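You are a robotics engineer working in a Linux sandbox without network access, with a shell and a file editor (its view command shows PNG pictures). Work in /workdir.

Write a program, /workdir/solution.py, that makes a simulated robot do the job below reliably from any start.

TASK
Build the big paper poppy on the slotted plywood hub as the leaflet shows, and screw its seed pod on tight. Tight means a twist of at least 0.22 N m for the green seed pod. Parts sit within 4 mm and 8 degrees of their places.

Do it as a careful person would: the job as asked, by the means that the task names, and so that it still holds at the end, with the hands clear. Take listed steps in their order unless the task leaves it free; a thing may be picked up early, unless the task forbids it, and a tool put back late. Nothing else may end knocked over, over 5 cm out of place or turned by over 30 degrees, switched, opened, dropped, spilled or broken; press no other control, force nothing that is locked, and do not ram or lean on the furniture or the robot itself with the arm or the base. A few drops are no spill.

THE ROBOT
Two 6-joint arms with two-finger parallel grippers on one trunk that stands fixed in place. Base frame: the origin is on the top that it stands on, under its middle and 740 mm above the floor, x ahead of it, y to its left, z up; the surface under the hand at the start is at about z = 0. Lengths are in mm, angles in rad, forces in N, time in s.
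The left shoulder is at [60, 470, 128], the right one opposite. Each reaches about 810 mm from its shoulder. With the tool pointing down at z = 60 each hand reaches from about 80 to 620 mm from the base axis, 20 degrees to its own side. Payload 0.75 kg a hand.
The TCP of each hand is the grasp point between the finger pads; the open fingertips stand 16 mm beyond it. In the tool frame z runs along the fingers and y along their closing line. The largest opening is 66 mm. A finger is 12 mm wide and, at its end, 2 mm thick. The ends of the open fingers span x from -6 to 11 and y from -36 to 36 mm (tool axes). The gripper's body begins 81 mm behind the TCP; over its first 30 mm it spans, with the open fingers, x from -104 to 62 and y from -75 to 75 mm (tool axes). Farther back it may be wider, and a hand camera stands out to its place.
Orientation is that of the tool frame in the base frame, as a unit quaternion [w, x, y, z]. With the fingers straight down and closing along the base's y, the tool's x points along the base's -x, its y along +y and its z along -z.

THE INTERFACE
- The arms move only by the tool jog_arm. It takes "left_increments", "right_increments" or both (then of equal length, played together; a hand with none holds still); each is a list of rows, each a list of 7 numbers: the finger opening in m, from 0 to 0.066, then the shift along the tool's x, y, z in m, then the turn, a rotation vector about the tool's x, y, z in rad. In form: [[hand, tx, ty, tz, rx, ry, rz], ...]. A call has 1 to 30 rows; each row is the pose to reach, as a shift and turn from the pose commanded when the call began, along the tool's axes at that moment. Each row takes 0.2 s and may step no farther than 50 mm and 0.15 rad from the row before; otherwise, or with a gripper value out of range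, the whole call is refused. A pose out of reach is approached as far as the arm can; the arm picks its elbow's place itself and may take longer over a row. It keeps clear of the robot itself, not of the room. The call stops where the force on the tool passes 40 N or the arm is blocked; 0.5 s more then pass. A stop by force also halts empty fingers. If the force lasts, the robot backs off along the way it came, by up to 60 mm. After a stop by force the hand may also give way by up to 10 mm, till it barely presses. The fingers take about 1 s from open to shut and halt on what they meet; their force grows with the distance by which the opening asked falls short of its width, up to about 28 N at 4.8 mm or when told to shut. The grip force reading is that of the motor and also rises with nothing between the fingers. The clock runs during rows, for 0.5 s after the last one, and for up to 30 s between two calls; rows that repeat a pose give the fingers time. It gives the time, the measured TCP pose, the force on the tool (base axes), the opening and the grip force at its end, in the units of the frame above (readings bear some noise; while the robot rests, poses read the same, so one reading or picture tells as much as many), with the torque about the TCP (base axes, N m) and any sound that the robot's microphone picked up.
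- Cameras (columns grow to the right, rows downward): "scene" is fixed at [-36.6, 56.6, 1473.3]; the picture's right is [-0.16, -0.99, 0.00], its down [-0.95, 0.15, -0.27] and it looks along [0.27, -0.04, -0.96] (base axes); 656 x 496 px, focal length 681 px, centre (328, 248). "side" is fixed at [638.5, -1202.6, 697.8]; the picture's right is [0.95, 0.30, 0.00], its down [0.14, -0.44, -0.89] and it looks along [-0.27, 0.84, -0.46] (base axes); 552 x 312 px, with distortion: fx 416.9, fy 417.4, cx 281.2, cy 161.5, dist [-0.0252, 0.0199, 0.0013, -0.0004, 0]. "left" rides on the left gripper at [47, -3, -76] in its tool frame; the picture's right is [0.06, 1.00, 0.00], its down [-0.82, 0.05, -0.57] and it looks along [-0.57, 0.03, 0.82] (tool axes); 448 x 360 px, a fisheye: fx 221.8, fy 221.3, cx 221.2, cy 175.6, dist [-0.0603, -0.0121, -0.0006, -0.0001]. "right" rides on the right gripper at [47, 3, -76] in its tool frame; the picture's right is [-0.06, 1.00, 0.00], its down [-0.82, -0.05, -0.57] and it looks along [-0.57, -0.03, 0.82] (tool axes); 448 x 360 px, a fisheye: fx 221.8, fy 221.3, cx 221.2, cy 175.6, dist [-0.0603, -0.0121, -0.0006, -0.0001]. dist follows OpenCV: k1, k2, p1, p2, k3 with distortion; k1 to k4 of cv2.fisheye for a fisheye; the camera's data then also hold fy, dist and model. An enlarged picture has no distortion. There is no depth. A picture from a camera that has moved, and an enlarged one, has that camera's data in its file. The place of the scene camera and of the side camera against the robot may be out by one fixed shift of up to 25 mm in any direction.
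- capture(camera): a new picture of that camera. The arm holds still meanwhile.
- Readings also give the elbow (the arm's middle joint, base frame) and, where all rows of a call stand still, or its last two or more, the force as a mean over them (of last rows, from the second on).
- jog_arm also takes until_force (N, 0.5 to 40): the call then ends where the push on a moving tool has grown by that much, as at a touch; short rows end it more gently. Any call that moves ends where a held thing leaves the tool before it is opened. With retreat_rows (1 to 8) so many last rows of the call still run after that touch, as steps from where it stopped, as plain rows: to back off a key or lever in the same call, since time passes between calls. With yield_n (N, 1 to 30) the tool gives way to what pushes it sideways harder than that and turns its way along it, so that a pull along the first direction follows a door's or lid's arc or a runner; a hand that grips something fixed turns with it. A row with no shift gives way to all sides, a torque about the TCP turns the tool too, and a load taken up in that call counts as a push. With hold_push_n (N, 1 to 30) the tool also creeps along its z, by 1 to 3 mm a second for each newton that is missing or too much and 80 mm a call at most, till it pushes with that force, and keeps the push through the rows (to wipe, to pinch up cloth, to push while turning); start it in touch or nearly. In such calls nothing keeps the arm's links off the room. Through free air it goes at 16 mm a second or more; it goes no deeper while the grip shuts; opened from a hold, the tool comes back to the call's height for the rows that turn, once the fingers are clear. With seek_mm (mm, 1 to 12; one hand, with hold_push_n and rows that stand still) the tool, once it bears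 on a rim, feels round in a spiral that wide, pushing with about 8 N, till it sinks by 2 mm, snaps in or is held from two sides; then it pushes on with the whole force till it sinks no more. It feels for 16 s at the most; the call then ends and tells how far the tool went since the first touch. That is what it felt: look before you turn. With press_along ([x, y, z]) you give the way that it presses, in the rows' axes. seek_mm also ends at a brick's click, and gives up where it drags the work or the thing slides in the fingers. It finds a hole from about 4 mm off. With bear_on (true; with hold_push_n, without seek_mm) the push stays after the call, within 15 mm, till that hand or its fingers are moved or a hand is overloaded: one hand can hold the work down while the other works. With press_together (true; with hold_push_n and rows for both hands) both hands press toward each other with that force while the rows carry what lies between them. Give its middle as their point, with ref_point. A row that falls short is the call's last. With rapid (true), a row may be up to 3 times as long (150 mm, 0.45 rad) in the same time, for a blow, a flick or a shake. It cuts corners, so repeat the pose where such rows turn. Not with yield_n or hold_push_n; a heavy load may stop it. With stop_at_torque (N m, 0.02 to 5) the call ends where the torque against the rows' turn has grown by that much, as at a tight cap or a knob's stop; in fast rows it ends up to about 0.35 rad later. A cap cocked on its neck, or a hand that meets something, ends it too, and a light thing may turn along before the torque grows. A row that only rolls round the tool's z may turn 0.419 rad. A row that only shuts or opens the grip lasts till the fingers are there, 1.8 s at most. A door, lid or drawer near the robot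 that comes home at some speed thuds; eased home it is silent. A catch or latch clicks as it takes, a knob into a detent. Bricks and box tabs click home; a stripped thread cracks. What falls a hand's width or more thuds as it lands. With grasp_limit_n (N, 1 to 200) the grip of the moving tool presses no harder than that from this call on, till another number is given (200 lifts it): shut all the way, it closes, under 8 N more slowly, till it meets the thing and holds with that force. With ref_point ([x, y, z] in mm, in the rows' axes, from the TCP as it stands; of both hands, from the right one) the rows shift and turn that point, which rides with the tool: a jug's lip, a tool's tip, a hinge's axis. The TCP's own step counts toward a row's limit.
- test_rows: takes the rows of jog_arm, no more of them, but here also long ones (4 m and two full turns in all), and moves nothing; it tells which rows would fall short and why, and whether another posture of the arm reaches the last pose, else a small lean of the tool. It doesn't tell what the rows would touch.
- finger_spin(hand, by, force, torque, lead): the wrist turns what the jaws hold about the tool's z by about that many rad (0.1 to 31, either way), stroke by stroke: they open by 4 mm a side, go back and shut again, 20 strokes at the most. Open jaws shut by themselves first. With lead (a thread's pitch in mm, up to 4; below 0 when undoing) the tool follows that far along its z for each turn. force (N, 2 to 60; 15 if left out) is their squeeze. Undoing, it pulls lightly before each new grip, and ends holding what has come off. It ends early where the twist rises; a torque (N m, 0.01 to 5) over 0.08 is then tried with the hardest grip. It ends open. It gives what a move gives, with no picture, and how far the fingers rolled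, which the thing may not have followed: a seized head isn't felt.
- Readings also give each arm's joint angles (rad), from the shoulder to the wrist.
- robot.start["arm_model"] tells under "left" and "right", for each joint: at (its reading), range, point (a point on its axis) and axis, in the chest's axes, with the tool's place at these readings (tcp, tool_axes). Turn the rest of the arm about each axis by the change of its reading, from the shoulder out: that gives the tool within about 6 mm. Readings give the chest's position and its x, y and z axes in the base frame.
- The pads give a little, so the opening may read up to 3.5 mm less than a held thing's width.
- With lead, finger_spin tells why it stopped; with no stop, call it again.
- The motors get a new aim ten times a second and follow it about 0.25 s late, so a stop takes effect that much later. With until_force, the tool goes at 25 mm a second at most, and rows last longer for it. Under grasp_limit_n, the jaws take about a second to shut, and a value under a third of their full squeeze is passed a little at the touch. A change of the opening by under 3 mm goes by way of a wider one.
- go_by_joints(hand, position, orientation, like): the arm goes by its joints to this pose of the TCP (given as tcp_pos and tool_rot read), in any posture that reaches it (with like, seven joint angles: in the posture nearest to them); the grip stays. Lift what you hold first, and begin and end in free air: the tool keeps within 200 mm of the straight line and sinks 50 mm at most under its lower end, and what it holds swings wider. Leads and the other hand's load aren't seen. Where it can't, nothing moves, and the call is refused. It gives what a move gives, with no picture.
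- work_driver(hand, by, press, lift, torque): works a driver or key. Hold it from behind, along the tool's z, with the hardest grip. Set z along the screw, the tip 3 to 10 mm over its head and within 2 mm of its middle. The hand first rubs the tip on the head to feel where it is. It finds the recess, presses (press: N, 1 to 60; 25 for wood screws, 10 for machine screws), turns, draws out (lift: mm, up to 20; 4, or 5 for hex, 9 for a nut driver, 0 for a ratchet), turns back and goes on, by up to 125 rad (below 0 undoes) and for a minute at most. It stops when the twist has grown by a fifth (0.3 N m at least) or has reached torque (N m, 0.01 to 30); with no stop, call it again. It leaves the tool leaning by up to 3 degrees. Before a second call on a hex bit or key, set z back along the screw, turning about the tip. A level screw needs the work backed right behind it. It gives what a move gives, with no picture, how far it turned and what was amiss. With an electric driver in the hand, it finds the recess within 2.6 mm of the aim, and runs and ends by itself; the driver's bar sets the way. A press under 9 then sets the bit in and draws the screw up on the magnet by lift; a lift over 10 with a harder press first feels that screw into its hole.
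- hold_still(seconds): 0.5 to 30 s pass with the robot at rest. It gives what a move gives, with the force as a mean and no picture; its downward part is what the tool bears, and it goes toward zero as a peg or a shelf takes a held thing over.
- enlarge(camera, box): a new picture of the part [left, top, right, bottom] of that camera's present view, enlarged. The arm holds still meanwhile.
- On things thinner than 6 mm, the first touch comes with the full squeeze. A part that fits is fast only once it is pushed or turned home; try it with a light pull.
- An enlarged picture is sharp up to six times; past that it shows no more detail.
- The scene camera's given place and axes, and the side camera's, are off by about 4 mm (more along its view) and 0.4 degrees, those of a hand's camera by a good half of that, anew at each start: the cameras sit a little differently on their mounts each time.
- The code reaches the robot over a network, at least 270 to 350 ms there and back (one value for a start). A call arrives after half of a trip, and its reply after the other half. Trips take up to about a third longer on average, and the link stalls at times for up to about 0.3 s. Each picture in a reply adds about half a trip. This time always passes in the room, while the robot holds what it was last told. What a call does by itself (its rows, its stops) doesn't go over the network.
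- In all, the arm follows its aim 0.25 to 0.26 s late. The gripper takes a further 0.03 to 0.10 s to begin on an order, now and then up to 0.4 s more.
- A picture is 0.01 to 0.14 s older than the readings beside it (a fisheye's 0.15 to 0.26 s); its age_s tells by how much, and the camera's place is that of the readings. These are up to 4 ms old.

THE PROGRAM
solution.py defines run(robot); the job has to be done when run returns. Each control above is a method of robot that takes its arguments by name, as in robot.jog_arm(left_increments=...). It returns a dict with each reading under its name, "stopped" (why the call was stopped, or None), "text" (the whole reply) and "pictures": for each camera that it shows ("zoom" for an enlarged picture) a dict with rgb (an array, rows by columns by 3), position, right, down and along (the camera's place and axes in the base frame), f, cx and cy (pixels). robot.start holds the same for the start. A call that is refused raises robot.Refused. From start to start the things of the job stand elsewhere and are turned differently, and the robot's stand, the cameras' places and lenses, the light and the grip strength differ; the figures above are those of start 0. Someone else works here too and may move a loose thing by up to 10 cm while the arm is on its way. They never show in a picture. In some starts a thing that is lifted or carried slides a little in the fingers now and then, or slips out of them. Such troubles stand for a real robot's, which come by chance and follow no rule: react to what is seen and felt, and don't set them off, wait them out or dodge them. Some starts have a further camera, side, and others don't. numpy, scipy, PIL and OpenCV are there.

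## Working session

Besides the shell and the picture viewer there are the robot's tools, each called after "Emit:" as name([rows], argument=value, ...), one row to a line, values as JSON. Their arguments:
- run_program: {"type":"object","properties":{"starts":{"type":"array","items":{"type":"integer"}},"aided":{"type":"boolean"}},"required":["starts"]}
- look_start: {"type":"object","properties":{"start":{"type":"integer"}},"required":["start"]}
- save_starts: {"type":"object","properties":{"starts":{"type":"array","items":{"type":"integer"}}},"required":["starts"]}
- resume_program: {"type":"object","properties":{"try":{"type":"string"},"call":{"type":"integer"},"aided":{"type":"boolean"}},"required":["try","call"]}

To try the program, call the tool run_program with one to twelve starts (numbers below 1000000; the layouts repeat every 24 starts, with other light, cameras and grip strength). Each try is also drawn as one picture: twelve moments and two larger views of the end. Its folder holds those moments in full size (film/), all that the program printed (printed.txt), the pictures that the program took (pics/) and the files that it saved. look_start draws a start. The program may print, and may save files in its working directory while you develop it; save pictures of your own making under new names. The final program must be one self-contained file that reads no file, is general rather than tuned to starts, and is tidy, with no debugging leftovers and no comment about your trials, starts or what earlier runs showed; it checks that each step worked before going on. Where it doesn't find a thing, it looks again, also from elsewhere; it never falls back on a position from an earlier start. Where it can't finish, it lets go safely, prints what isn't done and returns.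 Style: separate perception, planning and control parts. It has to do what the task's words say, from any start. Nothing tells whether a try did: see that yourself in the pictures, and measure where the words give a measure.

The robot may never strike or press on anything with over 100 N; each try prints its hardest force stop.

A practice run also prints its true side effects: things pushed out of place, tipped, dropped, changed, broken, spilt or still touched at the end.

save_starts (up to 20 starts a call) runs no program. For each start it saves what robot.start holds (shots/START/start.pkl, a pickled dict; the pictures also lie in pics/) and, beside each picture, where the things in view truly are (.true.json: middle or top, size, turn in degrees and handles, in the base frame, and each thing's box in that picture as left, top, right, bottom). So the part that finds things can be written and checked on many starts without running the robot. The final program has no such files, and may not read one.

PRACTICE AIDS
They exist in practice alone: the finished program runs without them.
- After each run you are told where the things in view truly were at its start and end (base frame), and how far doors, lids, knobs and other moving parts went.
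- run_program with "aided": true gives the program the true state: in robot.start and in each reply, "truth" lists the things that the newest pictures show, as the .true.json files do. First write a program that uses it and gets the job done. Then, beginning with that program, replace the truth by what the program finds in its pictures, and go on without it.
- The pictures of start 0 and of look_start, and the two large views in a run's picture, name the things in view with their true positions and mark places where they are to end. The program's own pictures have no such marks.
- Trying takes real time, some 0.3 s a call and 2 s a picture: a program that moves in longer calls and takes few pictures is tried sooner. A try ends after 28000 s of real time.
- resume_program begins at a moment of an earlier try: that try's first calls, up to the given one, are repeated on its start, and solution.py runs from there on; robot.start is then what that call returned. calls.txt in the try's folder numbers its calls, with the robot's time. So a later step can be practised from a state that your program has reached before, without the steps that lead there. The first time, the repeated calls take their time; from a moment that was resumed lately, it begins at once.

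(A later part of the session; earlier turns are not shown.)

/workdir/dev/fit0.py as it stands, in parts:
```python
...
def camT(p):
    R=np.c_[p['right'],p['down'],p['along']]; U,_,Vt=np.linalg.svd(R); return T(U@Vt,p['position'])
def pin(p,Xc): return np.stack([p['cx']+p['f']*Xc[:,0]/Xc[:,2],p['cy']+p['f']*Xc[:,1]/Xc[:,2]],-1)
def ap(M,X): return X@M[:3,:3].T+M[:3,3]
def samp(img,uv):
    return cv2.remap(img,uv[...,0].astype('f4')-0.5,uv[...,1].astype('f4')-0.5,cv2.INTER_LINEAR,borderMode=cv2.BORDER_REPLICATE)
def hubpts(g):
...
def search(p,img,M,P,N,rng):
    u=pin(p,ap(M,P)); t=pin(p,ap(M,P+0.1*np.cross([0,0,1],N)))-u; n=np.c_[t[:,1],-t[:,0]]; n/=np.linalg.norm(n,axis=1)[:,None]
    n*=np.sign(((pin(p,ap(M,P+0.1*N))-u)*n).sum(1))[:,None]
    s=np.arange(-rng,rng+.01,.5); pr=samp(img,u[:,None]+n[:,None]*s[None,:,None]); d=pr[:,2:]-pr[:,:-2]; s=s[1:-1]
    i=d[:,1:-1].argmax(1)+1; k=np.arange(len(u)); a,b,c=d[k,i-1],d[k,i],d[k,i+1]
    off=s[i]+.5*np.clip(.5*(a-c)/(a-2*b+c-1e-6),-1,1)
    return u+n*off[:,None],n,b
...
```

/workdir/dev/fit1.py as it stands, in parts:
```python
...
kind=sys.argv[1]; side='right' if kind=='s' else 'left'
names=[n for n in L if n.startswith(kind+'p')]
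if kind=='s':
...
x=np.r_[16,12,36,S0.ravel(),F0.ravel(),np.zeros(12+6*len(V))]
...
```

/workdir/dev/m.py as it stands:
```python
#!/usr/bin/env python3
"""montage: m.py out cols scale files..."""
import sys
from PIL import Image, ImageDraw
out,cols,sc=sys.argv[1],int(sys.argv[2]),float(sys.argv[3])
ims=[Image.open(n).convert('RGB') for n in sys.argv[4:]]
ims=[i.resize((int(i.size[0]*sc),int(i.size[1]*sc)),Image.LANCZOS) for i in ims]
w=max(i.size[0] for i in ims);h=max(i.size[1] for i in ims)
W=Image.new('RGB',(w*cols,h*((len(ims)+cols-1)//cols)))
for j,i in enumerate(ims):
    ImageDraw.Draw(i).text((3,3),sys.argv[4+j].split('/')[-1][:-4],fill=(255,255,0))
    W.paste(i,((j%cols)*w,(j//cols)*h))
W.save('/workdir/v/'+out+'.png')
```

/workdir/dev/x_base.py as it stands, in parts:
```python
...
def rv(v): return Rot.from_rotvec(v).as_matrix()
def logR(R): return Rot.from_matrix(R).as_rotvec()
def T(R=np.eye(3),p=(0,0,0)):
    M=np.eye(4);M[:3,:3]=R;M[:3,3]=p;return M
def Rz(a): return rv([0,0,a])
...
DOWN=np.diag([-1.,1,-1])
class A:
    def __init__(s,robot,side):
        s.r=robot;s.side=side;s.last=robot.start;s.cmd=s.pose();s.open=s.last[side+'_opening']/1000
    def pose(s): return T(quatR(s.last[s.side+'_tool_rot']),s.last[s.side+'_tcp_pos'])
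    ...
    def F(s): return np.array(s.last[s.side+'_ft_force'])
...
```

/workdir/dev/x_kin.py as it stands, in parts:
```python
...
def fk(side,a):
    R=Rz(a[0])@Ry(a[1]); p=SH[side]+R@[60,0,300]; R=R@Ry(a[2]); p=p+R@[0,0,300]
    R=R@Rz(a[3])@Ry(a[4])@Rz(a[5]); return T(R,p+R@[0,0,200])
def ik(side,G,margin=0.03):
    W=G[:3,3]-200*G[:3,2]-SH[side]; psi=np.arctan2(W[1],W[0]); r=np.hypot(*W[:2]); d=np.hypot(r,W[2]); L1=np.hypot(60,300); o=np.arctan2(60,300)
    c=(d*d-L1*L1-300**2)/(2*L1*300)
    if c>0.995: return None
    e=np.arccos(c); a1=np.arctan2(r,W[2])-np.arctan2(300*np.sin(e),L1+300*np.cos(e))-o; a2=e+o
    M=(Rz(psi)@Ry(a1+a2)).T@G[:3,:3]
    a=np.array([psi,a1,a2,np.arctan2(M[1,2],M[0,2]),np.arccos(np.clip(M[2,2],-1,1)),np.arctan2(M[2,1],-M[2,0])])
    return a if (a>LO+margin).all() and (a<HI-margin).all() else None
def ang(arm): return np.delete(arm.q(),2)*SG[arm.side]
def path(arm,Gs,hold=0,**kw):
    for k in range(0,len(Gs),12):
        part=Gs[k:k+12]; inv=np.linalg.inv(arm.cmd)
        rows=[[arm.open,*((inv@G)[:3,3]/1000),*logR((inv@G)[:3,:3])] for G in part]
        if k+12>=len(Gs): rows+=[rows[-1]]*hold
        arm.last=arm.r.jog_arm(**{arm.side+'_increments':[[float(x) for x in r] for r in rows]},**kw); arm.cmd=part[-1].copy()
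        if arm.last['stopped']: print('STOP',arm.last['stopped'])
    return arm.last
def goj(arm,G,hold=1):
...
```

View /workdir/v/a.png

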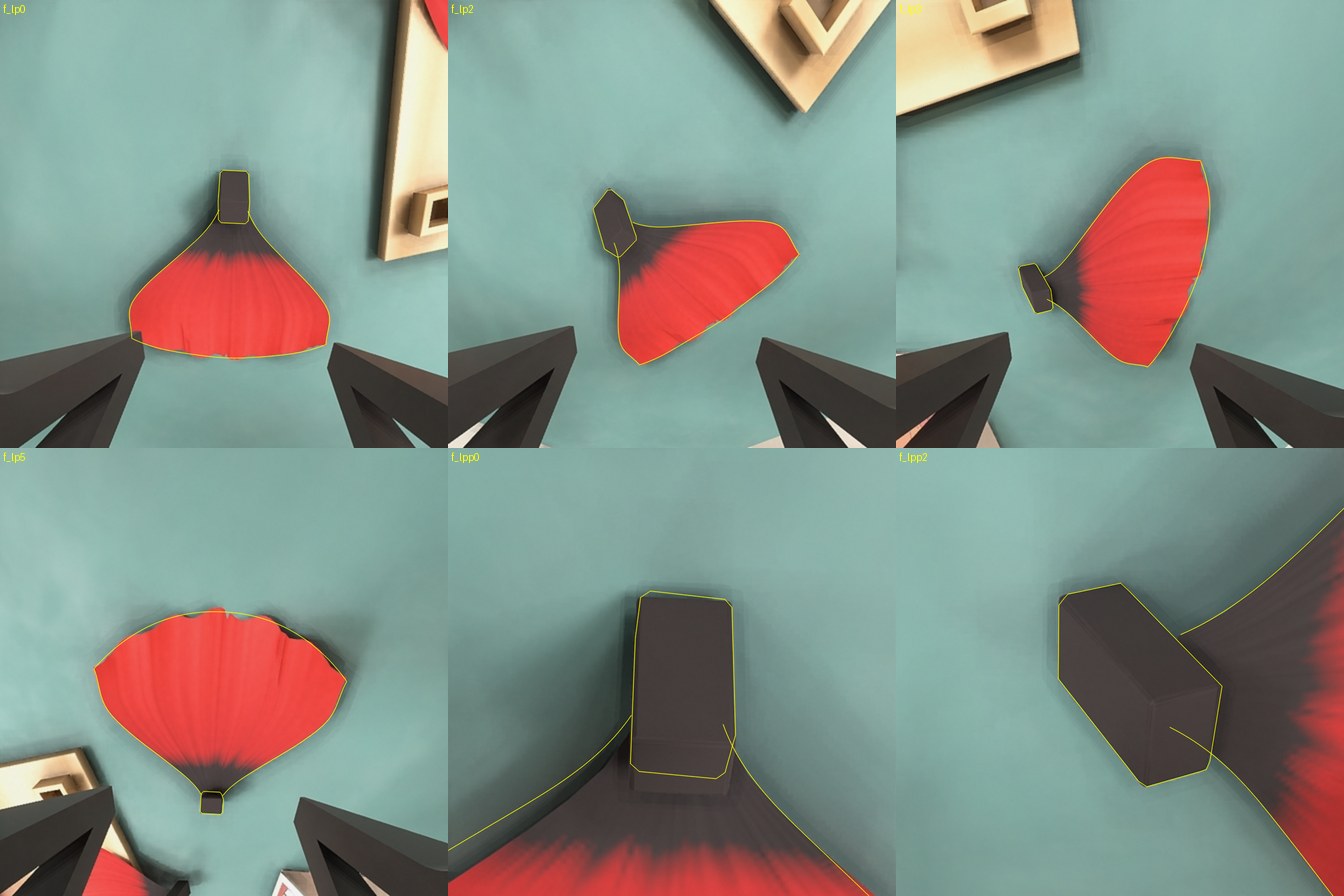

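```bash
cd /workdir/dev && sed -i "s/names=\[n for n in L if n.startswith(kind+'p')\]/names=[n for n in L if n.startswith(kind+'p') and n!='lpp0']/" fit1.py && export OMP_NUM_THREADS=1 && (python3 fit1.py l > /tmp/l.txt 2>&1 &) ; cat > fit2.py <<'EOF'
src=open('/workdir/dev/fit0.py').read().split("if __name__")[0]; exec(src); exec(open('/workdir/dev/x_kin.py').read())
L={n:(r,k) for n,r,k in pickle.load(open('/workdir/runs/006_start0/log.pkl','rb'))}
L4={n:(r,k) for n,r,k in pickle.load(open('/workdir/runs/004_start0/log.pkl','rb'))}
g=np.array([52,28,16.6,12.6,16.6,12.6]);P,N,K=hubpts(g);P=P[K==0];N=N[K==0]
off=np.radians([-.31,-.23,.23,.92,.14,-4.07]);obs=[]
def cam(p,rd,off,mount=np.zeros(6)):
    a=np.delete(rd['right_joint angles'],2); return fk('right',a+off)@np.linalg.inv(fk('right',a))@camT(p)@T(rv(mount[:3]/100),mount[3:])
def circ(im,p,M,r,z,k,col=(255,0,255)):
    t=np.linspace(0,2*np.pi,100);q=pin(p,ap(M,np.c_[r*np.cos(t),r*np.sin(t),0*t+z]))*k-.5;cv2.polylines(im,[(q*8).astype('i4')],False,col,1,cv2.LINE_AA,3)
for D,n in [(L,'hub0'),(L,'hub1'),(L,'hg0')]+[(L4,f'hz{i}') for i in range(5)]:
    p=D[n][0]['pictures']['zoom'];img=cv2.GaussianBlur(p['rgb'][...,0].astype('f4'),(0,0),.7);rd=D[n][1]['rd']
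    M0=np.linalg.inv(cam(p,rd,off))@T(p=[425,-102,20]);best=(-1e9,)
    for dx in range(-8,9):
        for dy in range(-8,9):
          M=M0@T(p=[dx,dy,0]); sc=np.clip(samp(img,pin(p,ap(M,P+1.5*N))[None])-samp(img,pin(p,ap(M,P-1.5*N))[None]),-60,60).sum()
          if sc>best[0]: best=(sc,M)
    M=best[1]
    for rng in (6,4,3,2,2):
        u,nn,b=search(p,img,M,P,N,rng)
        s=least_squares(lambda d:((pin(p,ap(M@T(rv(d[:3]/100),d[3:]),P))-u)*nn).sum(1)*(b>8),np.zeros(6),loss='cauchy',f_scale=.4);M=M@T(rv(s.x[:3]/100),s.x[3:])
    obs.append((p,rd,M)); 
    if n[:3]=='hub' or n=='hg0':
        im=cv2.resize(p['rgb'],None,fx=3,fy=3,interpolation=cv2.INTER_CUBIC)
        for r,z in((68,0),(68,-20),(12,0),(12,18),(4,18),(4,40)): circ(im,p,M,r,z,3)
        c=(pin(p,ap(M,np.zeros((1,3))))[0]*3).astype(int);Image.fromarray(im[max(0,c[1]-480):c[1]+300,max(0,c[0]-400):c[0]+400]).save(f'/tmp/g_{n}.png')
def res(x):
    o=[]
    for p,rd,M in obs:
        E=np.linalg.inv(T(Rz(x[15]/100),np.array([425,-102,20])+x[12:15]))@cam(p,rd,x[:6]/100,x[6:12])@M;o+=[logR(E[:3,:3])*100/.2,E[:3,3]/.3]
    return np.concatenate(o+[x[:6]/3,x[6:9]/.4,x[9:12]/1.5,x[12:16]/[.4,.4,1,.7]])
s=least_squares(res,np.zeros(16));x=s.x;print(np.degrees(x[:6]/100),x[6:12],x[12:]);print(s.fun[:48].reshape(-1,6)*[.115,.115,.115,.3,.3,.3])
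for n,X,cs in(('ring0',[440,27,0],((27,0),(27,5),(17,12),(4.5,12),(29,11))),('ring1',[440,27,0],((27,0),(27,5),(17,12),(4.5,12),(29,11))),('pod0',[180,-105,0],((17,20),(14,29))),('pod1',[180,-105,0],((16,0),(16,12),(17,20),(14,29)))):
    p=L[n][0]['pictures']['zoom'];M=np.linalg.inv(cam(p,L[n][1]['rd'],x[:6]/100,x[6:12]))@T(p=X);im=cv2.resize(p['rgb'],None,fx=2,fy=2,interpolation=cv2.INTER_CUBIC)
    for r,z in cs: circ(im,p,M,r,z,2)
    Image.fromarray(im[80:860,50:850]).save(f'/tmp/g_{n}.png');np.save(f'/tmp/M_{n}.npy',M)
EOF
python3 fit2.py; ./m.py a 3 0.75 /tmp/g_hub?.png /tmp/g_hg0.png /tmp/g_ring?.png /tmp/g_pod1.png; sleep 30; cat /tmp/l.txt
```

```text
[-0.6  -0.1  -0.01  1.38  0.34 -4.18] [ 0.33  0.19 -0.04  0.68  0.28 -1.18] [-0.48 -0.43  0.55 -0.5 ]
[[-0.06 -0.01 -0.04  0.14 -0.1   0.3 ]
 [-0.07 -0.06  0.04 -0.01 -0.03  0.25]
 [-0.01  0.02 -0.01 -0.13 -0.03 -0.35]
 [ 0.05 -0.14  0.01 -0.26  0.14 -0.55]
 [ 0.06  0.03 -0.03 -0.28 -0.05 -0.09]
 [-0.04 -0.01  0.01  0.14 -0.13  0.43]
 [-0.05 -0.    0.01 -0.04  0.08  0.12]
 [-0.05 -0.01 -0.02  0.18 -0.13 -0.06]]
8 1396.039190728513 0.26025181755692867 [16.24 12.64 33.76] 1.1308498735943804
2 871.761783615396 0.21116164632394321 [16.1  12.43 33.54] 1.0368358040336616
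0.6 226.42352998188608 0.16189186248190823 [15.94 12.06 33.08] 0.7346845189030595
```

View /workdir/v/a.png

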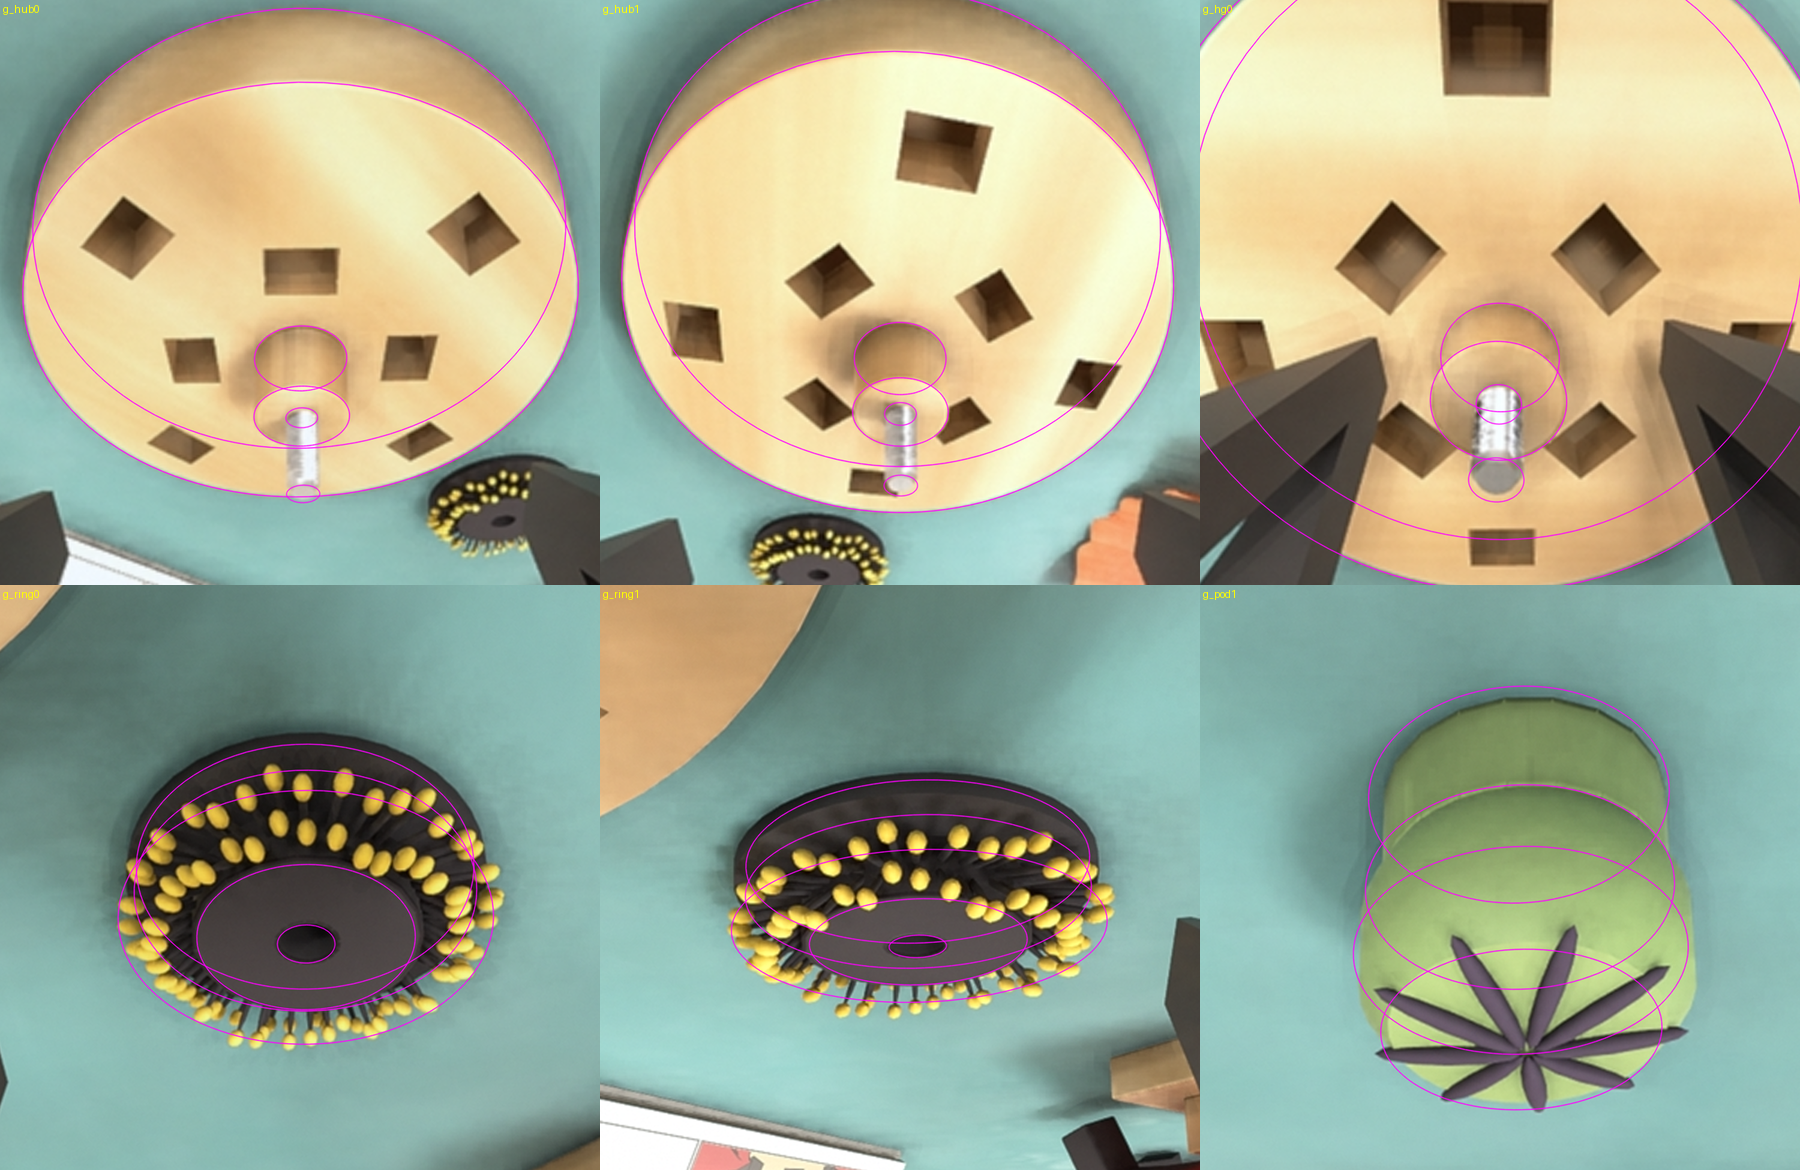

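```bash
cd /workdir && cat /tmp/l.txt | tail -4
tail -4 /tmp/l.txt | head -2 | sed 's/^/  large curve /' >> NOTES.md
cd dev && sed -i 's/p+R@\[0,0,200\]/p+R@[0,0,199.3]/; s/G\[:3,3\]-200\*G/G[:3,3]-199.3*G/' x_kin.py && cat > e3.py <<'EOF'
def run(robot):
    L=A(robot,'left');R=A(robot,'right');rng=np.random.default_rng(0)
    goj(L,T(DOWN,[250,600,250]))
    def e(): return np.round((ang(R)-ik('right',R.cmd,-1))*1000).astype(int)
    def tip(G): return ap1(R.pose())-ap1(G)
    def ap1(G): return G[:3,3]+35*G[:3,2]
    G0=T(Rz(.5)@DOWN,[270,-30,130])
    goj(R,G0,0);print('creep',e(),tip(G0))
    for k in range(3): R.last=robot.hold_still(seconds=1.5);print('     ',e(),tip(G0))
    for name,amp,n in (('none',0,0),('d8',12,8),('d8b',20,8),('d14',14,14)):
        out=[]
        for t in range(5):
            G=G0@T(p=rng.normal(size=3)*20);goj(R,G,0)
            a=ik('right',G0)
            Gs=[G0]*2+[fk('right',a+amp/1000*(-1)**k*(1-k/n)*np.array([.7,1,1,1,1,1])) for k in range(n)]+[G0]
            path(R,Gs);out.append(np.r_[tip(G0),e()])
        out=np.array(out);print(name,'mean',out.mean(0),'std',out.std(0))
    # joint sweeps
    a=ik('right',G0)
    for d in (1,-1):
        path(R,[fk('right',a+d*np.ones(6)*k*.004) for k in range(1,8)]);print('sweep',d,e(),R.F())
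        path(R,[fk('right',a+d*np.ones(6)*k*.004) for k in range(7,-1,-1)]);print('back',d,e(),R.F())
    print(R.last['clock'])
EOF
cat x_base.py x_kin.py e3.py > ../solution.py
```

```text
[[6.0, 8.1, 19.0], [16.3, 16.9, 23.9], [25.2, 28.1, 27.7], [33.5, 39.5, 31.1], [41.5, 50.6, 34.8], [49.7, 60.8, 38.7], [58.9, 68.9, 43.2], [68.7, 71.0, 48.7], [77.8, 70.9, 55.6]]
[[95.1, 51.1, 50.7], [107.1, 27.5, 45.7], [110.7, 0.0, 45.1]]
joint [-1.24  0.13 -0.14  3.8   0.6  -0.91] obj [-0.75  1.55 -0.63  0.55  0.64 -0.15]
view [0.3  0.48 0.21 0.57 0.85 0.9 ]
```

Emit:
run_program(starts=[1,2,3])

```text
start 1: the program crashed; ended at 0 s after 1 calls; force stops 0; side effects: none; picture: runs/007_start1/film.png
truly, at the start (base frame, mm): slotted plywood hub middle [301.0, -71.0, 30.0], turned -94.0 degrees; large red petal middle [236.0, 356.0, 14.0], turned -69.0 degrees; large red petal middle [470.0, 410.0, 8.0], turned 18.0 degrees; large red petal middle [285.0, 194.0, 36.0], turned 90.0 degrees; large red petal middle [481.0, 105.0, 20.0], turned 151.0 degrees; small orange petal middle [229.0, -281.0, 15.0], turned -43.0 degrees; small orange petal middle [507.0, -54.0, 9.0], turned 113.0 degrees; small orange petal middle [285.0, -414.0, 53.0], turned -90.0 degrees; small orange petal middle [460.0, -476.0, 9.0], turned 41.0 degrees; black stamen ring middle [101.0, -31.0, 6.0], turned 11.0 degrees; green seed pod middle [140.0, -152.0, 15.0], turned -105.0 degrees; large petal board middle [371.0, 213.0, 14.0], turned -90.0 degrees; small petal board middle [354.0, -304.0, 14.0], turned -90.0 degrees; leaflet middle [702.0, -70.0, 133.0], turned -91.0 degrees
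truly, at the end (base frame, mm): slotted plywood hub middle [301.0, -71.0, 30.0], turned -94.0 degrees; large red petal middle [236.0, 356.0, 14.0], turned -69.0 degrees; large red petal middle [470.0, 410.0, 8.0], turned 18.0 degrees; large red petal middle [285.0, 194.0, 36.0], turned 90.0 degrees; large red petal middle [481.0, 105.0, 20.0], turned 151.0 degrees; small orange petal middle [229.0, -281.0, 15.0], turned -43.0 degrees; small orange petal middle [507.0, -54.0, 9.0], turned 113.0 degrees; small orange petal middle [285.0, -414.0, 53.0], turned -90.0 degrees; small orange petal middle [460.0, -476.0, 9.0], turned 41.0 degrees; black stamen ring middle [101.0, -31.0, 6.0], turned 11.0 degrees; green seed pod middle [140.0, -152.0, 15.0], turned -105.0 degrees; large petal board middle [371.0, 213.0, 14.0], turned -90.0 degrees; small petal board middle [354.0, -304.0, 14.0], turned -90.0 degrees; leaflet middle [702.0, -70.0, 133.0], turned -91.0 degrees
Traceback (most recent call last):
  File "solution.py", line 92, in run
    goj(L,T(DOWN,[250,600,250]))
    ~~~^^^^^^^^^^^^^^^^^^^^^^^^^
  File "solution.py", line 79, in goj
    return path(arm,Gs[1:],hold)
  File "solution.py", line 68, in path
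    arm.last=arm.r.jog_arm(**{arm.side+'_increments':[[float(x) for x in r] for r in rows]},**kw); arm.cmd=part[-1].copy()
             ~~~~~~~~~~~~~^^^^^^^^^^^^^^^^^^^^^^^^^^^^^^^^^^^^^^^^^^^^^^^^^^^^^^^^^^^^^^^^^^^^^^^
Refused: 0.06609999999999999 is not a number from 0 to 0.066

start 2: the program crashed; ended at 5 s after 3 calls; force stops 0; side effects: none; picture: runs/007_start2/film.png
truly, at the start (base frame, mm): slotted plywood hub middle [360.0, 73.0, 30.0], turned -99.0 degrees; large red petal middle [269.0, 499.0, 8.0], turned 179.0 degrees; large red petal middle [434.0, 496.0, 8.0], turned -96.0 degrees; large red petal middle [285.0, 294.0, 36.0], turned 90.0 degrees; large red petal middle [457.0, 294.0, 36.0], turned 90.0 degrees; small orange petal middle [123.0, 89.0, 9.0], turned -140.0 degrees; small orange petal middle [458.0, -148.0, 26.0], turned -173.0 degrees; small orange petal middle [339.0, -445.0, 9.0], turned -121.0 degrees; small orange petal middle [156.0, -270.0, 9.0], turned -126.0 degrees; black stamen ring middle [149.0, 320.0, 6.0], turned -33.0 degrees; green seed pod middle [502.0, -4.0, 15.0], turned -96.0 degrees; large petal board middle [371.0, 313.0, 14.0], turned -90.0 degrees; small petal board middle [407.0, -211.0, 14.0], turned -84.0 degrees; leaflet middle [683.0, 13.0, 133.0], turned -82.0 degrees
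truly, at the end (base frame, mm): slotted plywood hub middle [360.0, 73.0, 30.0], turned -99.0 degrees; large red petal middle [269.0, 499.0, 8.0], turned 179.0 degrees; large red petal middle [434.0, 496.0, 8.0], turned -96.0 degrees; large red petal middle [285.0, 294.0, 36.0], turned 90.0 degrees; large red petal middle [457.0, 294.0, 36.0], turned 90.0 degrees; small orange petal middle [123.0, 89.0, 9.0], turned -140.0 degrees; small orange petal middle [458.0, -148.0, 26.0], turned -173.0 degrees; small orange petal middle [339.0, -445.0, 9.0], turned -121.0 degrees; small orange petal middle [156.0, -270.0, 9.0], turned -126.0 degrees; black stamen ring middle [149.0, 320.0, 6.0], turned -33.0 degrees; green seed pod middle [502.0, -4.0, 15.0], turned -96.0 degrees; small petal board middle [407.0, -211.0, 14.0], turned -84.0 degrees; leaflet middle [683.0, 13.0, 133.0], turned -82.0 degrees; large petal board middle [371.0, 313.0, 14.0], turned -90.0 degrees
Traceback (most recent call last):
  File "solution.py", line 97, in run
    goj(R,G0,0);print('creep',e(),tip(G0))
    ~~~^^^^^^^^
  File "solution.py", line 79, in goj
    return path(arm,Gs[1:],hold)
  File "solution.py", line 68, in path
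    arm.last=arm.r.jog_arm(**{arm.side+'_increments':[[float(x) for x in r] for r in rows]},**kw); arm.cmd=part[-1].copy()
             ~~~~~~~~~~~~~^^^^^^^^^^^^^^^^^^^^^^^^^^^^^^^^^^^^^^^^^^^^^^^^^^^^^^^^^^^^^^^^^^^^^^^
Refused: 0.06620000000000001 is not a number from 0 to 0.066

start 3: the program crashed; ended at 0 s after 1 calls; force stops 0; side effects: none; picture: runs/007_start3/film.png
truly, at the start (base frame, mm): slotted plywood hub middle [475.0, -131.0, 30.0], turned -84.0 degrees; large red petal middle [187.0, 322.0, 8.0], turned 117.0 degrees; large red petal middle [502.0, 375.0, 8.0], turned 128.0 degrees; large red petal middle [318.0, 93.0, 36.0], turned 93.0 degrees; large red petal middle [490.0, 101.0, 36.0], turned 93.0 degrees; small orange petal middle [109.0, -281.0, 9.0], turned 116.0 degrees; small orange petal middle [492.0, -309.0, 12.0], turned -69.0 degrees; small orange petal middle [212.0, -565.0, 9.0], turned 108.0 degrees; small orange petal middle [565.0, -495.0, 9.0], turned 116.0 degrees; black stamen ring middle [153.0, 101.0, 6.0], turned 172.0 degrees; green seed pod middle [342.0, -181.0, 15.0], turned 166.0 degrees; small petal board middle [381.0, -383.0, 14.0], turned -104.0 degrees; large petal board middle [403.0, 116.0, 14.0], turned -87.0 degrees; leaflet middle [696.0, -151.0, 133.0], turned -89.0 degrees; notebook middle [690.0, -720.0, 7.0], turned -82.0 degrees
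truly, at the end (base frame, mm): slotted plywood hub middle [475.0, -131.0, 30.0], turned -84.0 degrees; large red petal middle [187.0, 322.0, 8.0], turned 117.0 degrees; large red petal middle [502.0, 375.0, 8.0], turned 128.0 degrees; large red petal middle [318.0, 93.0, 36.0], turned 93.0 degrees; large red petal middle [490.0, 101.0, 36.0], turned 93.0 degrees; small orange petal middle [109.0, -281.0, 9.0], turned 116.0 degrees; small orange petal middle [492.0, -309.0, 12.0], turned -69.0 degrees; small orange petal middle [212.0, -565.0, 9.0], turned 108.0 degrees; small orange petal middle [565.0, -495.0, 9.0], turned 116.0 degrees; black stamen ring middle [153.0, 101.0, 6.0], turned 172.0 degrees; green seed pod middle [342.0, -181.0, 15.0], turned 166.0 degrees; small petal board middle [381.0, -383.0, 14.0], turned -104.0 degrees; large petal board middle [403.0, 116.0, 14.0], turned -87.0 degrees; leaflet middle [696.0, -151.0, 133.0], turned -89.0 degrees; notebook middle [690.0, -720.0, 7.0], turned -82.0 degrees
Traceback (most recent call last):
  File "solution.py", line 92, in run
    goj(L,T(DOWN,[250,600,250]))
    ~~~^^^^^^^^^^^^^^^^^^^^^^^^^
  File "solution.py", line 79, in goj
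    return path(arm,Gs[1:],hold)
  File "solution.py", line 68, in path
    arm.last=arm.r.jog_arm(**{arm.side+'_increments':[[float(x) for x in r] for r in rows]},**kw); arm.cmd=part[-1].copy()
             ~~~~~~~~~~~~~^^^^^^^^^^^^^^^^^^^^^^^^^^^^^^^^^^^^^^^^^^^^^^^^^^^^^^^^^^^^^^^^^^^^^^^
Refused: 0.0663 is not a number from 0 to 0.066
```

```bash
cd /workdir/runs; ls -ld --time-style=full-iso 00[789]*/solution.py 00[789]*/film.png | cut -c30-
```

```text
91 1970-01-01 00:00:00.000000000 +0000 007_start1/film.png
87 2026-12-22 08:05:38.636342131 +0000 007_start1/solution.py
85 1970-01-01 00:00:00.000000000 +0000 007_start2/film.png
87 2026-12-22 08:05:38.329438891 +0000 007_start2/solution.py
62 1970-01-01 00:00:00.000000000 +0000 007_start3/film.png
87 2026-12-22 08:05:40.639739803 +0000 007_start3/solution.py
```

```bash
cd /workdir/dev && sed -i "s/s.open=s.last\[side+'_opening'\]\/1000/s.open=0.066/" x_base.py && cat x_base.py x_kin.py e3.py > ../solution.py
```

```text
(no output)
```

Emit:
run_program(starts=[1,2,3])

```text
start 1: the program crashed; ended at 27 s after 16 calls; force stops 0; side effects: none; picture: runs/008_start1/film.png
truly, at the start (base frame, mm): slotted plywood hub middle [301.0, -71.0, 30.0], turned -94.0 degrees; large red petal middle [236.0, 356.0, 14.0], turned -69.0 degrees; large red petal middle [470.0, 410.0, 8.0], turned 18.0 degrees; large red petal middle [285.0, 194.0, 36.0], turned 90.0 degrees; large red petal middle [481.0, 105.0, 20.0], turned 151.0 degrees; small orange petal middle [229.0, -281.0, 15.0], turned -43.0 degrees; small orange petal middle [507.0, -54.0, 9.0], turned 113.0 degrees; small orange petal middle [285.0, -414.0, 53.0], turned -90.0 degrees; small orange petal middle [460.0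, -476.0, 9.0], turned 41.0 degrees; black stamen ring middle [101.0, -31.0, 6.0], turned 11.0 degrees; green seed pod middle [140.0, -152.0, 15.0], turned -105.0 degrees; large petal board middle [371.0, 213.0, 14.0], turned -90.0 degrees; small petal board middle [354.0, -304.0, 14.0], turned -90.0 degrees; leaflet middle [702.0, -70.0, 133.0], turned -91.0 degrees
truly, at the end (base frame, mm): slotted plywood hub middle [301.0, -71.0, 30.0], turned -94.0 degrees; large red petal middle [236.0, 356.0, 14.0], turned -69.0 degrees; large red petal middle [470.0, 410.0, 8.0], turned 18.0 degrees; large red petal middle [285.0, 194.0, 36.0], turned 90.0 degrees; large red petal middle [481.0, 105.0, 20.0], turned 151.0 degrees; small orange petal middle [229.0, -281.0, 15.0], turned -43.0 degrees; small orange petal middle [507.0, -54.0, 9.0], turned 113.0 degrees; small orange petal middle [285.0, -414.0, 53.0], turned -90.0 degrees; small orange petal middle [460.0, -476.0, 9.0], turned 41.0 degrees; black stamen ring middle [101.0, -31.0, 6.0], turned 11.0 degrees; green seed pod middle [140.0, -152.0, 15.0], turned -105.0 degrees; large petal board middle [371.0, 213.0, 14.0], turned -90.0 degrees; small petal board middle [354.0, -304.0, 14.0], turned -90.0 degrees; leaflet middle [702.0, -70.0, 133.0], turned -91.0 degrees
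creep [ -1  -2 -12  -2   8   9] [1.55 0.75 4.4 ]
      [ -1   0 -12  -2   7   7] [1.4  0.77 3.2 ]
      [ -1   0 -11  -2   7   7] [1.3  0.77 2.8 ]
      [ -1   0 -11  -2   7   7] [1.1  0.77 2.5 ]
Traceback (most recent call last):
  File "solution.py", line 105, in run
    path(R,Gs);out.append(np.r_[tip(G0),e()])
    ~~~~^^^^^^
  File "solution.py", line 68, in path
    arm.last=arm.r.jog_arm(**{arm.side+'_increments':[[float(x) for x in r] for r in rows]},**kw); arm.cmd=part[-1].copy()
             ~~~~~~~~~~~~~^^^^^^^^^^^^^^^^^^^^^^^^^^^^^^^^^^^^^^^^^^^^^^^^^^^^^^^^^^^^^^^^^^^^^^^
Refused: row 1 steps farther than a row can; nothing moved

start 2: the program crashed; ended at 26 s after 16 calls; force stops 0; side effects: none; picture: runs/008_start2/film.png
truly, at the start (base frame, mm): slotted plywood hub middle [360.0, 73.0, 30.0], turned -99.0 degrees; large red petal middle [269.0, 499.0, 8.0], turned 179.0 degrees; large red petal middle [434.0, 496.0, 8.0], turned -96.0 degrees; large red petal middle [285.0, 294.0, 36.0], turned 90.0 degrees; large red petal middle [457.0, 294.0, 36.0], turned 90.0 degrees; small orange petal middle [123.0, 89.0, 9.0], turned -140.0 degrees; small orange petal middle [458.0, -148.0, 26.0], turned -173.0 degrees; small orange petal middle [339.0, -445.0, 9.0], turned -121.0 degrees; small orange petal middle [156.0, -270.0, 9.0], turned -126.0 degrees; black stamen ring middle [149.0, 320.0, 6.0], turned -33.0 degrees; green seed pod middle [502.0, -4.0, 15.0], turned -96.0 degrees; large petal board middle [371.0, 313.0, 14.0], turned -90.0 degrees; small petal board middle [407.0, -211.0, 14.0], turned -84.0 degrees; leaflet middle [683.0, 13.0, 133.0], turned -82.0 degrees
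truly, at the end (base frame, mm): slotted plywood hub middle [360.0, 73.0, 30.0], turned -99.0 degrees; large red petal middle [269.0, 499.0, 8.0], turned 179.0 degrees; large red petal middle [434.0, 496.0, 8.0], turned -96.0 degrees; large red petal middle [285.0, 294.0, 36.0], turned 90.0 degrees; large red petal middle [457.0, 294.0, 36.0], turned 90.0 degrees; small orange petal middle [123.0, 89.0, 9.0], turned -140.0 degrees; small orange petal middle [458.0, -148.0, 26.0], turned -173.0 degrees; small orange petal middle [339.0, -445.0, 9.0], turned -121.0 degrees; small orange petal middle [156.0, -270.0, 9.0], turned -126.0 degrees; black stamen ring middle [149.0, 320.0, 6.0], turned -33.0 degrees; green seed pod middle [502.0, -4.0, 15.0], turned -96.0 degrees; small petal board middle [407.0, -211.0, 14.0], turned -84.0 degrees; large petal board middle [371.0, 313.0, 14.0], turned -90.0 degrees; leaflet middle [683.0, 13.0, 133.0], turned -82.0 degrees
creep [ -3  -9 -14   0  10   5] [1.79 0.21 8.  ]
      [ -3  -9 -12   0   8   5] [1.89 0.41 7.2 ]
      [ -3  -7 -11   0   8   5] [1.8  0.14 6.7 ]
      [ -3  -7 -11   0   8   3] [1.7  0.14 6.2 ]
Traceback (most recent call last):
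  File "solution.py", line 105, in run
    path(R,Gs);out.append(np.r_[tip(G0),e()])
    ~~~~^^^^^^
  File "solution.py", line 68, in path
    arm.last=arm.r.jog_arm(**{arm.side+'_increments':[[float(x) for x in r] for r in rows]},**kw); arm.cmd=part[-1].copy()
             ~~~~~~~~~~~~~^^^^^^^^^^^^^^^^^^^^^^^^^^^^^^^^^^^^^^^^^^^^^^^^^^^^^^^^^^^^^^^^^^^^^^^
Refused: row 1 steps farther than a row can; nothing moved

start 3: the program crashed; ended at 30 s after 17 calls; force stops 0; side effects: none; picture: runs/008_start3/film.png
truly, at the start (base frame, mm): slotted plywood hub middle [475.0, -131.0, 30.0], turned -84.0 degrees; large red petal middle [187.0, 322.0, 8.0], turned 117.0 degrees; large red petal middle [502.0, 375.0, 8.0], turned 128.0 degrees; large red petal middle [318.0, 93.0, 36.0], turned 93.0 degrees; large red petal middle [490.0, 101.0, 36.0], turned 93.0 degrees; small orange petal middle [109.0, -281.0, 9.0], turned 116.0 degrees; small orange petal middle [492.0, -309.0, 12.0], turned -69.0 degrees; small orange petal middle [212.0, -565.0, 9.0], turned 108.0 degrees; small orange petal middle [565.0, -495.0, 9.0], turned 116.0 degrees; black stamen ring middle [153.0, 101.0, 6.0], turned 172.0 degrees; green seed pod middle [342.0, -181.0, 15.0], turned 166.0 degrees; small petal board middle [381.0, -383.0, 14.0], turned -104.0 degrees; large petal board middle [403.0, 116.0, 14.0], turned -87.0 degrees; leaflet middle [696.0, -151.0, 133.0], turned -89.0 degrees; notebook middle [690.0, -720.0, 7.0], turned -82.0 degrees
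truly, at the end (base frame, mm): slotted plywood hub middle [475.0, -131.0, 30.0], turned -84.0 degrees; large red petal middle [187.0, 322.0, 8.0], turned 117.0 degrees; large red petal middle [502.0, 375.0, 8.0], turned 128.0 degrees; large red petal middle [318.0, 93.0, 36.0], turned 93.0 degrees; large red petal middle [490.0, 101.0, 36.0], turned 93.0 degrees; small orange petal middle [109.0, -281.0, 9.0], turned 116.0 degrees; small orange petal middle [492.0, -309.0, 12.0], turned -69.0 degrees; small orange petal middle [212.0, -565.0, 9.0], turned 108.0 degrees; small orange petal middle [565.0, -495.0, 9.0], turned 116.0 degrees; black stamen ring middle [153.0, 101.0, 6.0], turned 172.0 degrees; green seed pod middle [342.0, -181.0, 15.0], turned 166.0 degrees; large petal board middle [403.0, 116.0, 14.0], turned -87.0 degrees; small petal board middle [381.0, -383.0, 14.0], turned -104.0 degrees; leaflet middle [696.0, -151.0, 133.0], turned -89.0 degrees
creep [  1  12  -5 -17  14  -2] [ 2.2  -3.86 -4.29]
      [  1  12  -7 -17  14  -2] [ 2.33 -3.48 -4.19]
      [  1  12  -9 -17  14  -2] [ 2.48 -3.   -3.89]
      [  1  14 -11 -17  14  -2] [ 2.68 -2.7  -3.79]
Traceback (most recent call last):
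  File "solution.py", line 105, in run
    path(R,Gs);out.append(np.r_[tip(G0),e()])
    ~~~~^^^^^^
  File "solution.py", line 68, in path
    arm.last=arm.r.jog_arm(**{arm.side+'_increments':[[float(x) for x in r] for r in rows]},**kw); arm.cmd=part[-1].copy()
             ~~~~~~~~~~~~~^^^^^^^^^^^^^^^^^^^^^^^^^^^^^^^^^^^^^^^^^^^^^^^^^^^^^^^^^^^^^^^^^^^^^^^
Refused: row 1 steps farther than a row can; nothing moved
```

```bash
cd /workdir/runs; ls -ld --time-style=full-iso 008*/solution.py 008*/printed.txt | cut -c30-
```

```text
 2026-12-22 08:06:35.155027216 +0000 008_start1/printed.txt
 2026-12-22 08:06:13.790515215 +0000 008_start1/solution.py
 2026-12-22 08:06:38.591148344 +0000 008_start2/printed.txt
 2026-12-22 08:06:13.144768463 +0000 008_start2/solution.py
 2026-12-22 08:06:43.409572680 +0000 008_start3/printed.txt
 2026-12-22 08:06:14.937097865 +0000 008_start3/solution.py
```

```bash
cd /workdir/dev && sed -i "s/Gs=\[G0\]\*2+/Gs=[G0@T(p=(np.linalg.inv(G0)@G)[:3,3]\/2),G0]+/; s/rng.normal(size=3)\*20/rng.uniform(-1,1,3)*30/" e3.py && cat x_base.py x_kin.py e3.py > ../solution.py
```

```text
(no output)
```

Emit:
run_program(starts=[2,3], aided=true)

```text
start 2: the program ran to its end; ended at 113 s after 55 calls; force stops 0; side effects: none; picture: runs/009_start2/film.png
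truly, at the start (base frame, mm): slotted plywood hub middle [360.0, 73.0, 30.0], turned -99.0 degrees; large red petal middle [269.0, 499.0, 8.0], turned 179.0 degrees; large red petal middle [434.0, 496.0, 8.0], turned -96.0 degrees; large red petal middle [285.0, 294.0, 36.0], turned 90.0 degrees; large red petal middle [457.0, 294.0, 36.0], turned 90.0 degrees; small orange petal middle [123.0, 89.0, 9.0], turned -140.0 degrees; small orange petal middle [458.0, -148.0, 26.0], turned -173.0 degrees; small orange petal middle [339.0, -445.0, 9.0], turned -121.0 degrees; small orange petal middle [156.0, -270.0, 9.0], turned -126.0 degrees; black stamen ring middle [149.0, 320.0, 6.0], turned -33.0 degrees; green seed pod middle [502.0, -4.0, 15.0], turned -96.0 degrees; large petal board middle [371.0, 313.0, 14.0], turned -90.0 degrees; small petal board middle [407.0, -211.0, 14.0], turned -84.0 degrees; leaflet middle [683.0, 13.0, 133.0], turned -82.0 degrees
truly, at the end (base frame, mm): slotted plywood hub middle [360.0, 73.0, 30.0], turned -99.0 degrees; large red petal middle [269.0, 499.0, 8.0], turned 179.0 degrees; large red petal middle [434.0, 496.0, 8.0], turned -96.0 degrees; large red petal middle [285.0, 294.0, 36.0], turned 90.0 degrees; large red petal middle [457.0, 294.0, 36.0], turned 90.0 degrees; small orange petal middle [123.0, 89.0, 9.0], turned -140.0 degrees; small orange petal middle [458.0, -148.0, 26.0], turned -173.0 degrees; small orange petal middle [339.0, -445.0, 9.0], turned -121.0 degrees; small orange petal middle [156.0, -270.0, 9.0], turned -126.0 degrees; black stamen ring middle [149.0, 320.0, 6.0], turned -33.0 degrees; green seed pod middle [502.0, -4.0, 15.0], turned -96.0 degrees; small petal board middle [407.0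, -211.0, 14.0], turned -84.0 degrees; large petal board middle [371.0, 313.0, 14.0], turned -90.0 degrees; leaflet middle [683.0, 13.0, 133.0], turned -82.0 degrees
creep [ -3  -7 -16   0  12   3] [2.59 0.61 8.4 ]
      [ -3  -7 -12   0   7   2] [2.69 0.71 6.8 ]
      [ -3  -7 -11   0   7   2] [2.29 0.41 6.2 ]
      [ -3  -7 -11   0   7   2] [2.2  0.24 5.8 ]
none mean [ 1.35 -0.45 -0.68 -2.2   2.2  -2.6  -0.8  -0.6  -1.4 ] std [ 1.71  1.31  4.79  4.02 11.34  5.16  0.98  2.06  4.45]
d8 mean [-0.21 -0.79 -3.68  2.4   8.2  -2.   -4.    3.6   1.4 ] std [1.14 0.6  3.09 2.42 6.52 1.26 1.26 2.33 1.2 ]
d8b mean [-0.3  -0.69 -2.88  1.8   5.6  -2.   -3.2   3.    2.4 ] std [0.67 0.8  1.4  0.4  2.33 1.79 0.98 2.76 1.62]
d14 mean [ 0.24 -0.88 -1.5   1.4   4.4  -3.6  -3.8   5.6   2.  ] std [0.43 1.05 2.41 0.49 5.68 3.14 0.98 2.65 0.  ]
sweep 1 [-3 -9 -5 -5  0 -4] [0.3 0.1 1. ]
back 1 [ 4 17  5 -2  0  3] [ 0.5  1.9 -1. ]
sweep -1 [ 4 18  2  0  5  3] [-0.4  0.5 -1.6]
back -1 [ -4 -12   0  -7  -4  -5] [0.4 0.  1.2]
113.1

start 3: the program ran to its end; ended at 116 s after 56 calls; force stops 0; side effects: none; picture: runs/009_start3/film.png
truly, at the start (base frame, mm): slotted plywood hub middle [475.0, -131.0, 30.0], turned -84.0 degrees; large red petal middle [187.0, 322.0, 8.0], turned 117.0 degrees; large red petal middle [502.0, 375.0, 8.0], turned 128.0 degrees; large red petal middle [318.0, 93.0, 36.0], turned 93.0 degrees; large red petal middle [490.0, 101.0, 36.0], turned 93.0 degrees; small orange petal middle [109.0, -281.0, 9.0], turned 116.0 degrees; small orange petal middle [492.0, -309.0, 12.0], turned -69.0 degrees; small orange petal middle [212.0, -565.0, 9.0], turned 108.0 degrees; small orange petal middle [565.0, -495.0, 9.0], turned 116.0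 degrees; black stamen ring middle [153.0, 101.0, 6.0], turned 172.0 degrees; green seed pod middle [342.0, -181.0, 15.0], turned 166.0 degrees; small petal board middle [381.0, -383.0, 14.0], turned -104.0 degrees; large petal board middle [403.0, 116.0, 14.0], turned -87.0 degrees; leaflet middle [696.0, -151.0, 133.0], turned -89.0 degrees; notebook middle [690.0, -720.0, 7.0], turned -82.0 degrees
truly, at the end (base frame, mm): slotted plywood hub middle [475.0, -131.0, 30.0], turned -84.0 degrees; large red petal middle [187.0, 322.0, 8.0], turned 117.0 degrees; large red petal middle [502.0, 375.0, 8.0], turned 128.0 degrees; large red petal middle [318.0, 93.0, 36.0], turned 93.0 degrees; large red petal middle [490.0, 101.0, 36.0], turned 93.0 degrees; small orange petal middle [109.0, -281.0, 9.0], turned 116.0 degrees; small orange petal middle [492.0, -309.0, 12.0], turned -69.0 degrees; small orange petal middle [212.0, -565.0, 9.0], turned 108.0 degrees; small orange petal middle [565.0, -495.0, 9.0], turned 116.0 degrees; black stamen ring middle [153.0, 101.0, 6.0], turned 172.0 degrees; green seed pod middle [342.0, -181.0, 15.0], turned 166.0 degrees; large petal board middle [403.0, 116.0, 14.0], turned -87.0 degrees; small petal board middle [381.0, -383.0, 14.0], turned -104.0 degrees; leaflet middle [696.0, -151.0, 133.0], turned -89.0 degrees
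creep [  1  12  -5 -17  14  -2] [ 2.2  -3.86 -4.29]
      [  1  12  -7 -17  14  -2] [ 2.33 -3.48 -4.19]
      [  1  12  -9 -17  14  -2] [ 2.48 -3.   -3.89]
      [  1  14 -11 -17  14  -2] [ 2.68 -2.7  -3.79]
none mean [  4.21  -2.72  -6.95  -1.    21.   -12.4  -17.    12.4    2.8 ] std [ 1.15  1.94  5.33  3.03 12.38  8.48  0.    3.5   4.35]
d8 mean [  2.76  -2.99 -10.32   2.2   21.6   -2.6  -19.     4.     5.2 ] std [0.93 0.73 2.95 1.47 7.53 3.2  1.26 2.37 2.56]
d8b mean [  3.24  -3.11 -10.3    0.8   21.8   -3.2  -18.6    4.4    3.  ] std [1.06 0.57 0.95 2.99 3.31 3.87 1.5  2.65 1.1 ]
d14 mean [  2.85  -2.76  -8.69   1.8   19.6   -3.4  -19.     5.     3.8 ] std [0.65 0.57 1.88 0.4  4.22 1.2  0.   3.41 0.98]
sweep 1 [ -3   7  -7 -19   1  -2] [0.9 2.2 1.8]
back 1 [  4  33  10 -14   1   9] [-0.3  0.8 -1.9]
sweep -1 [  6  31   7 -14   7   5] [-0.2  1.4 -2.1]
back -1 [ -4   3  -5 -21   1   0] [1.8 0.2 2.1]
116.1
```

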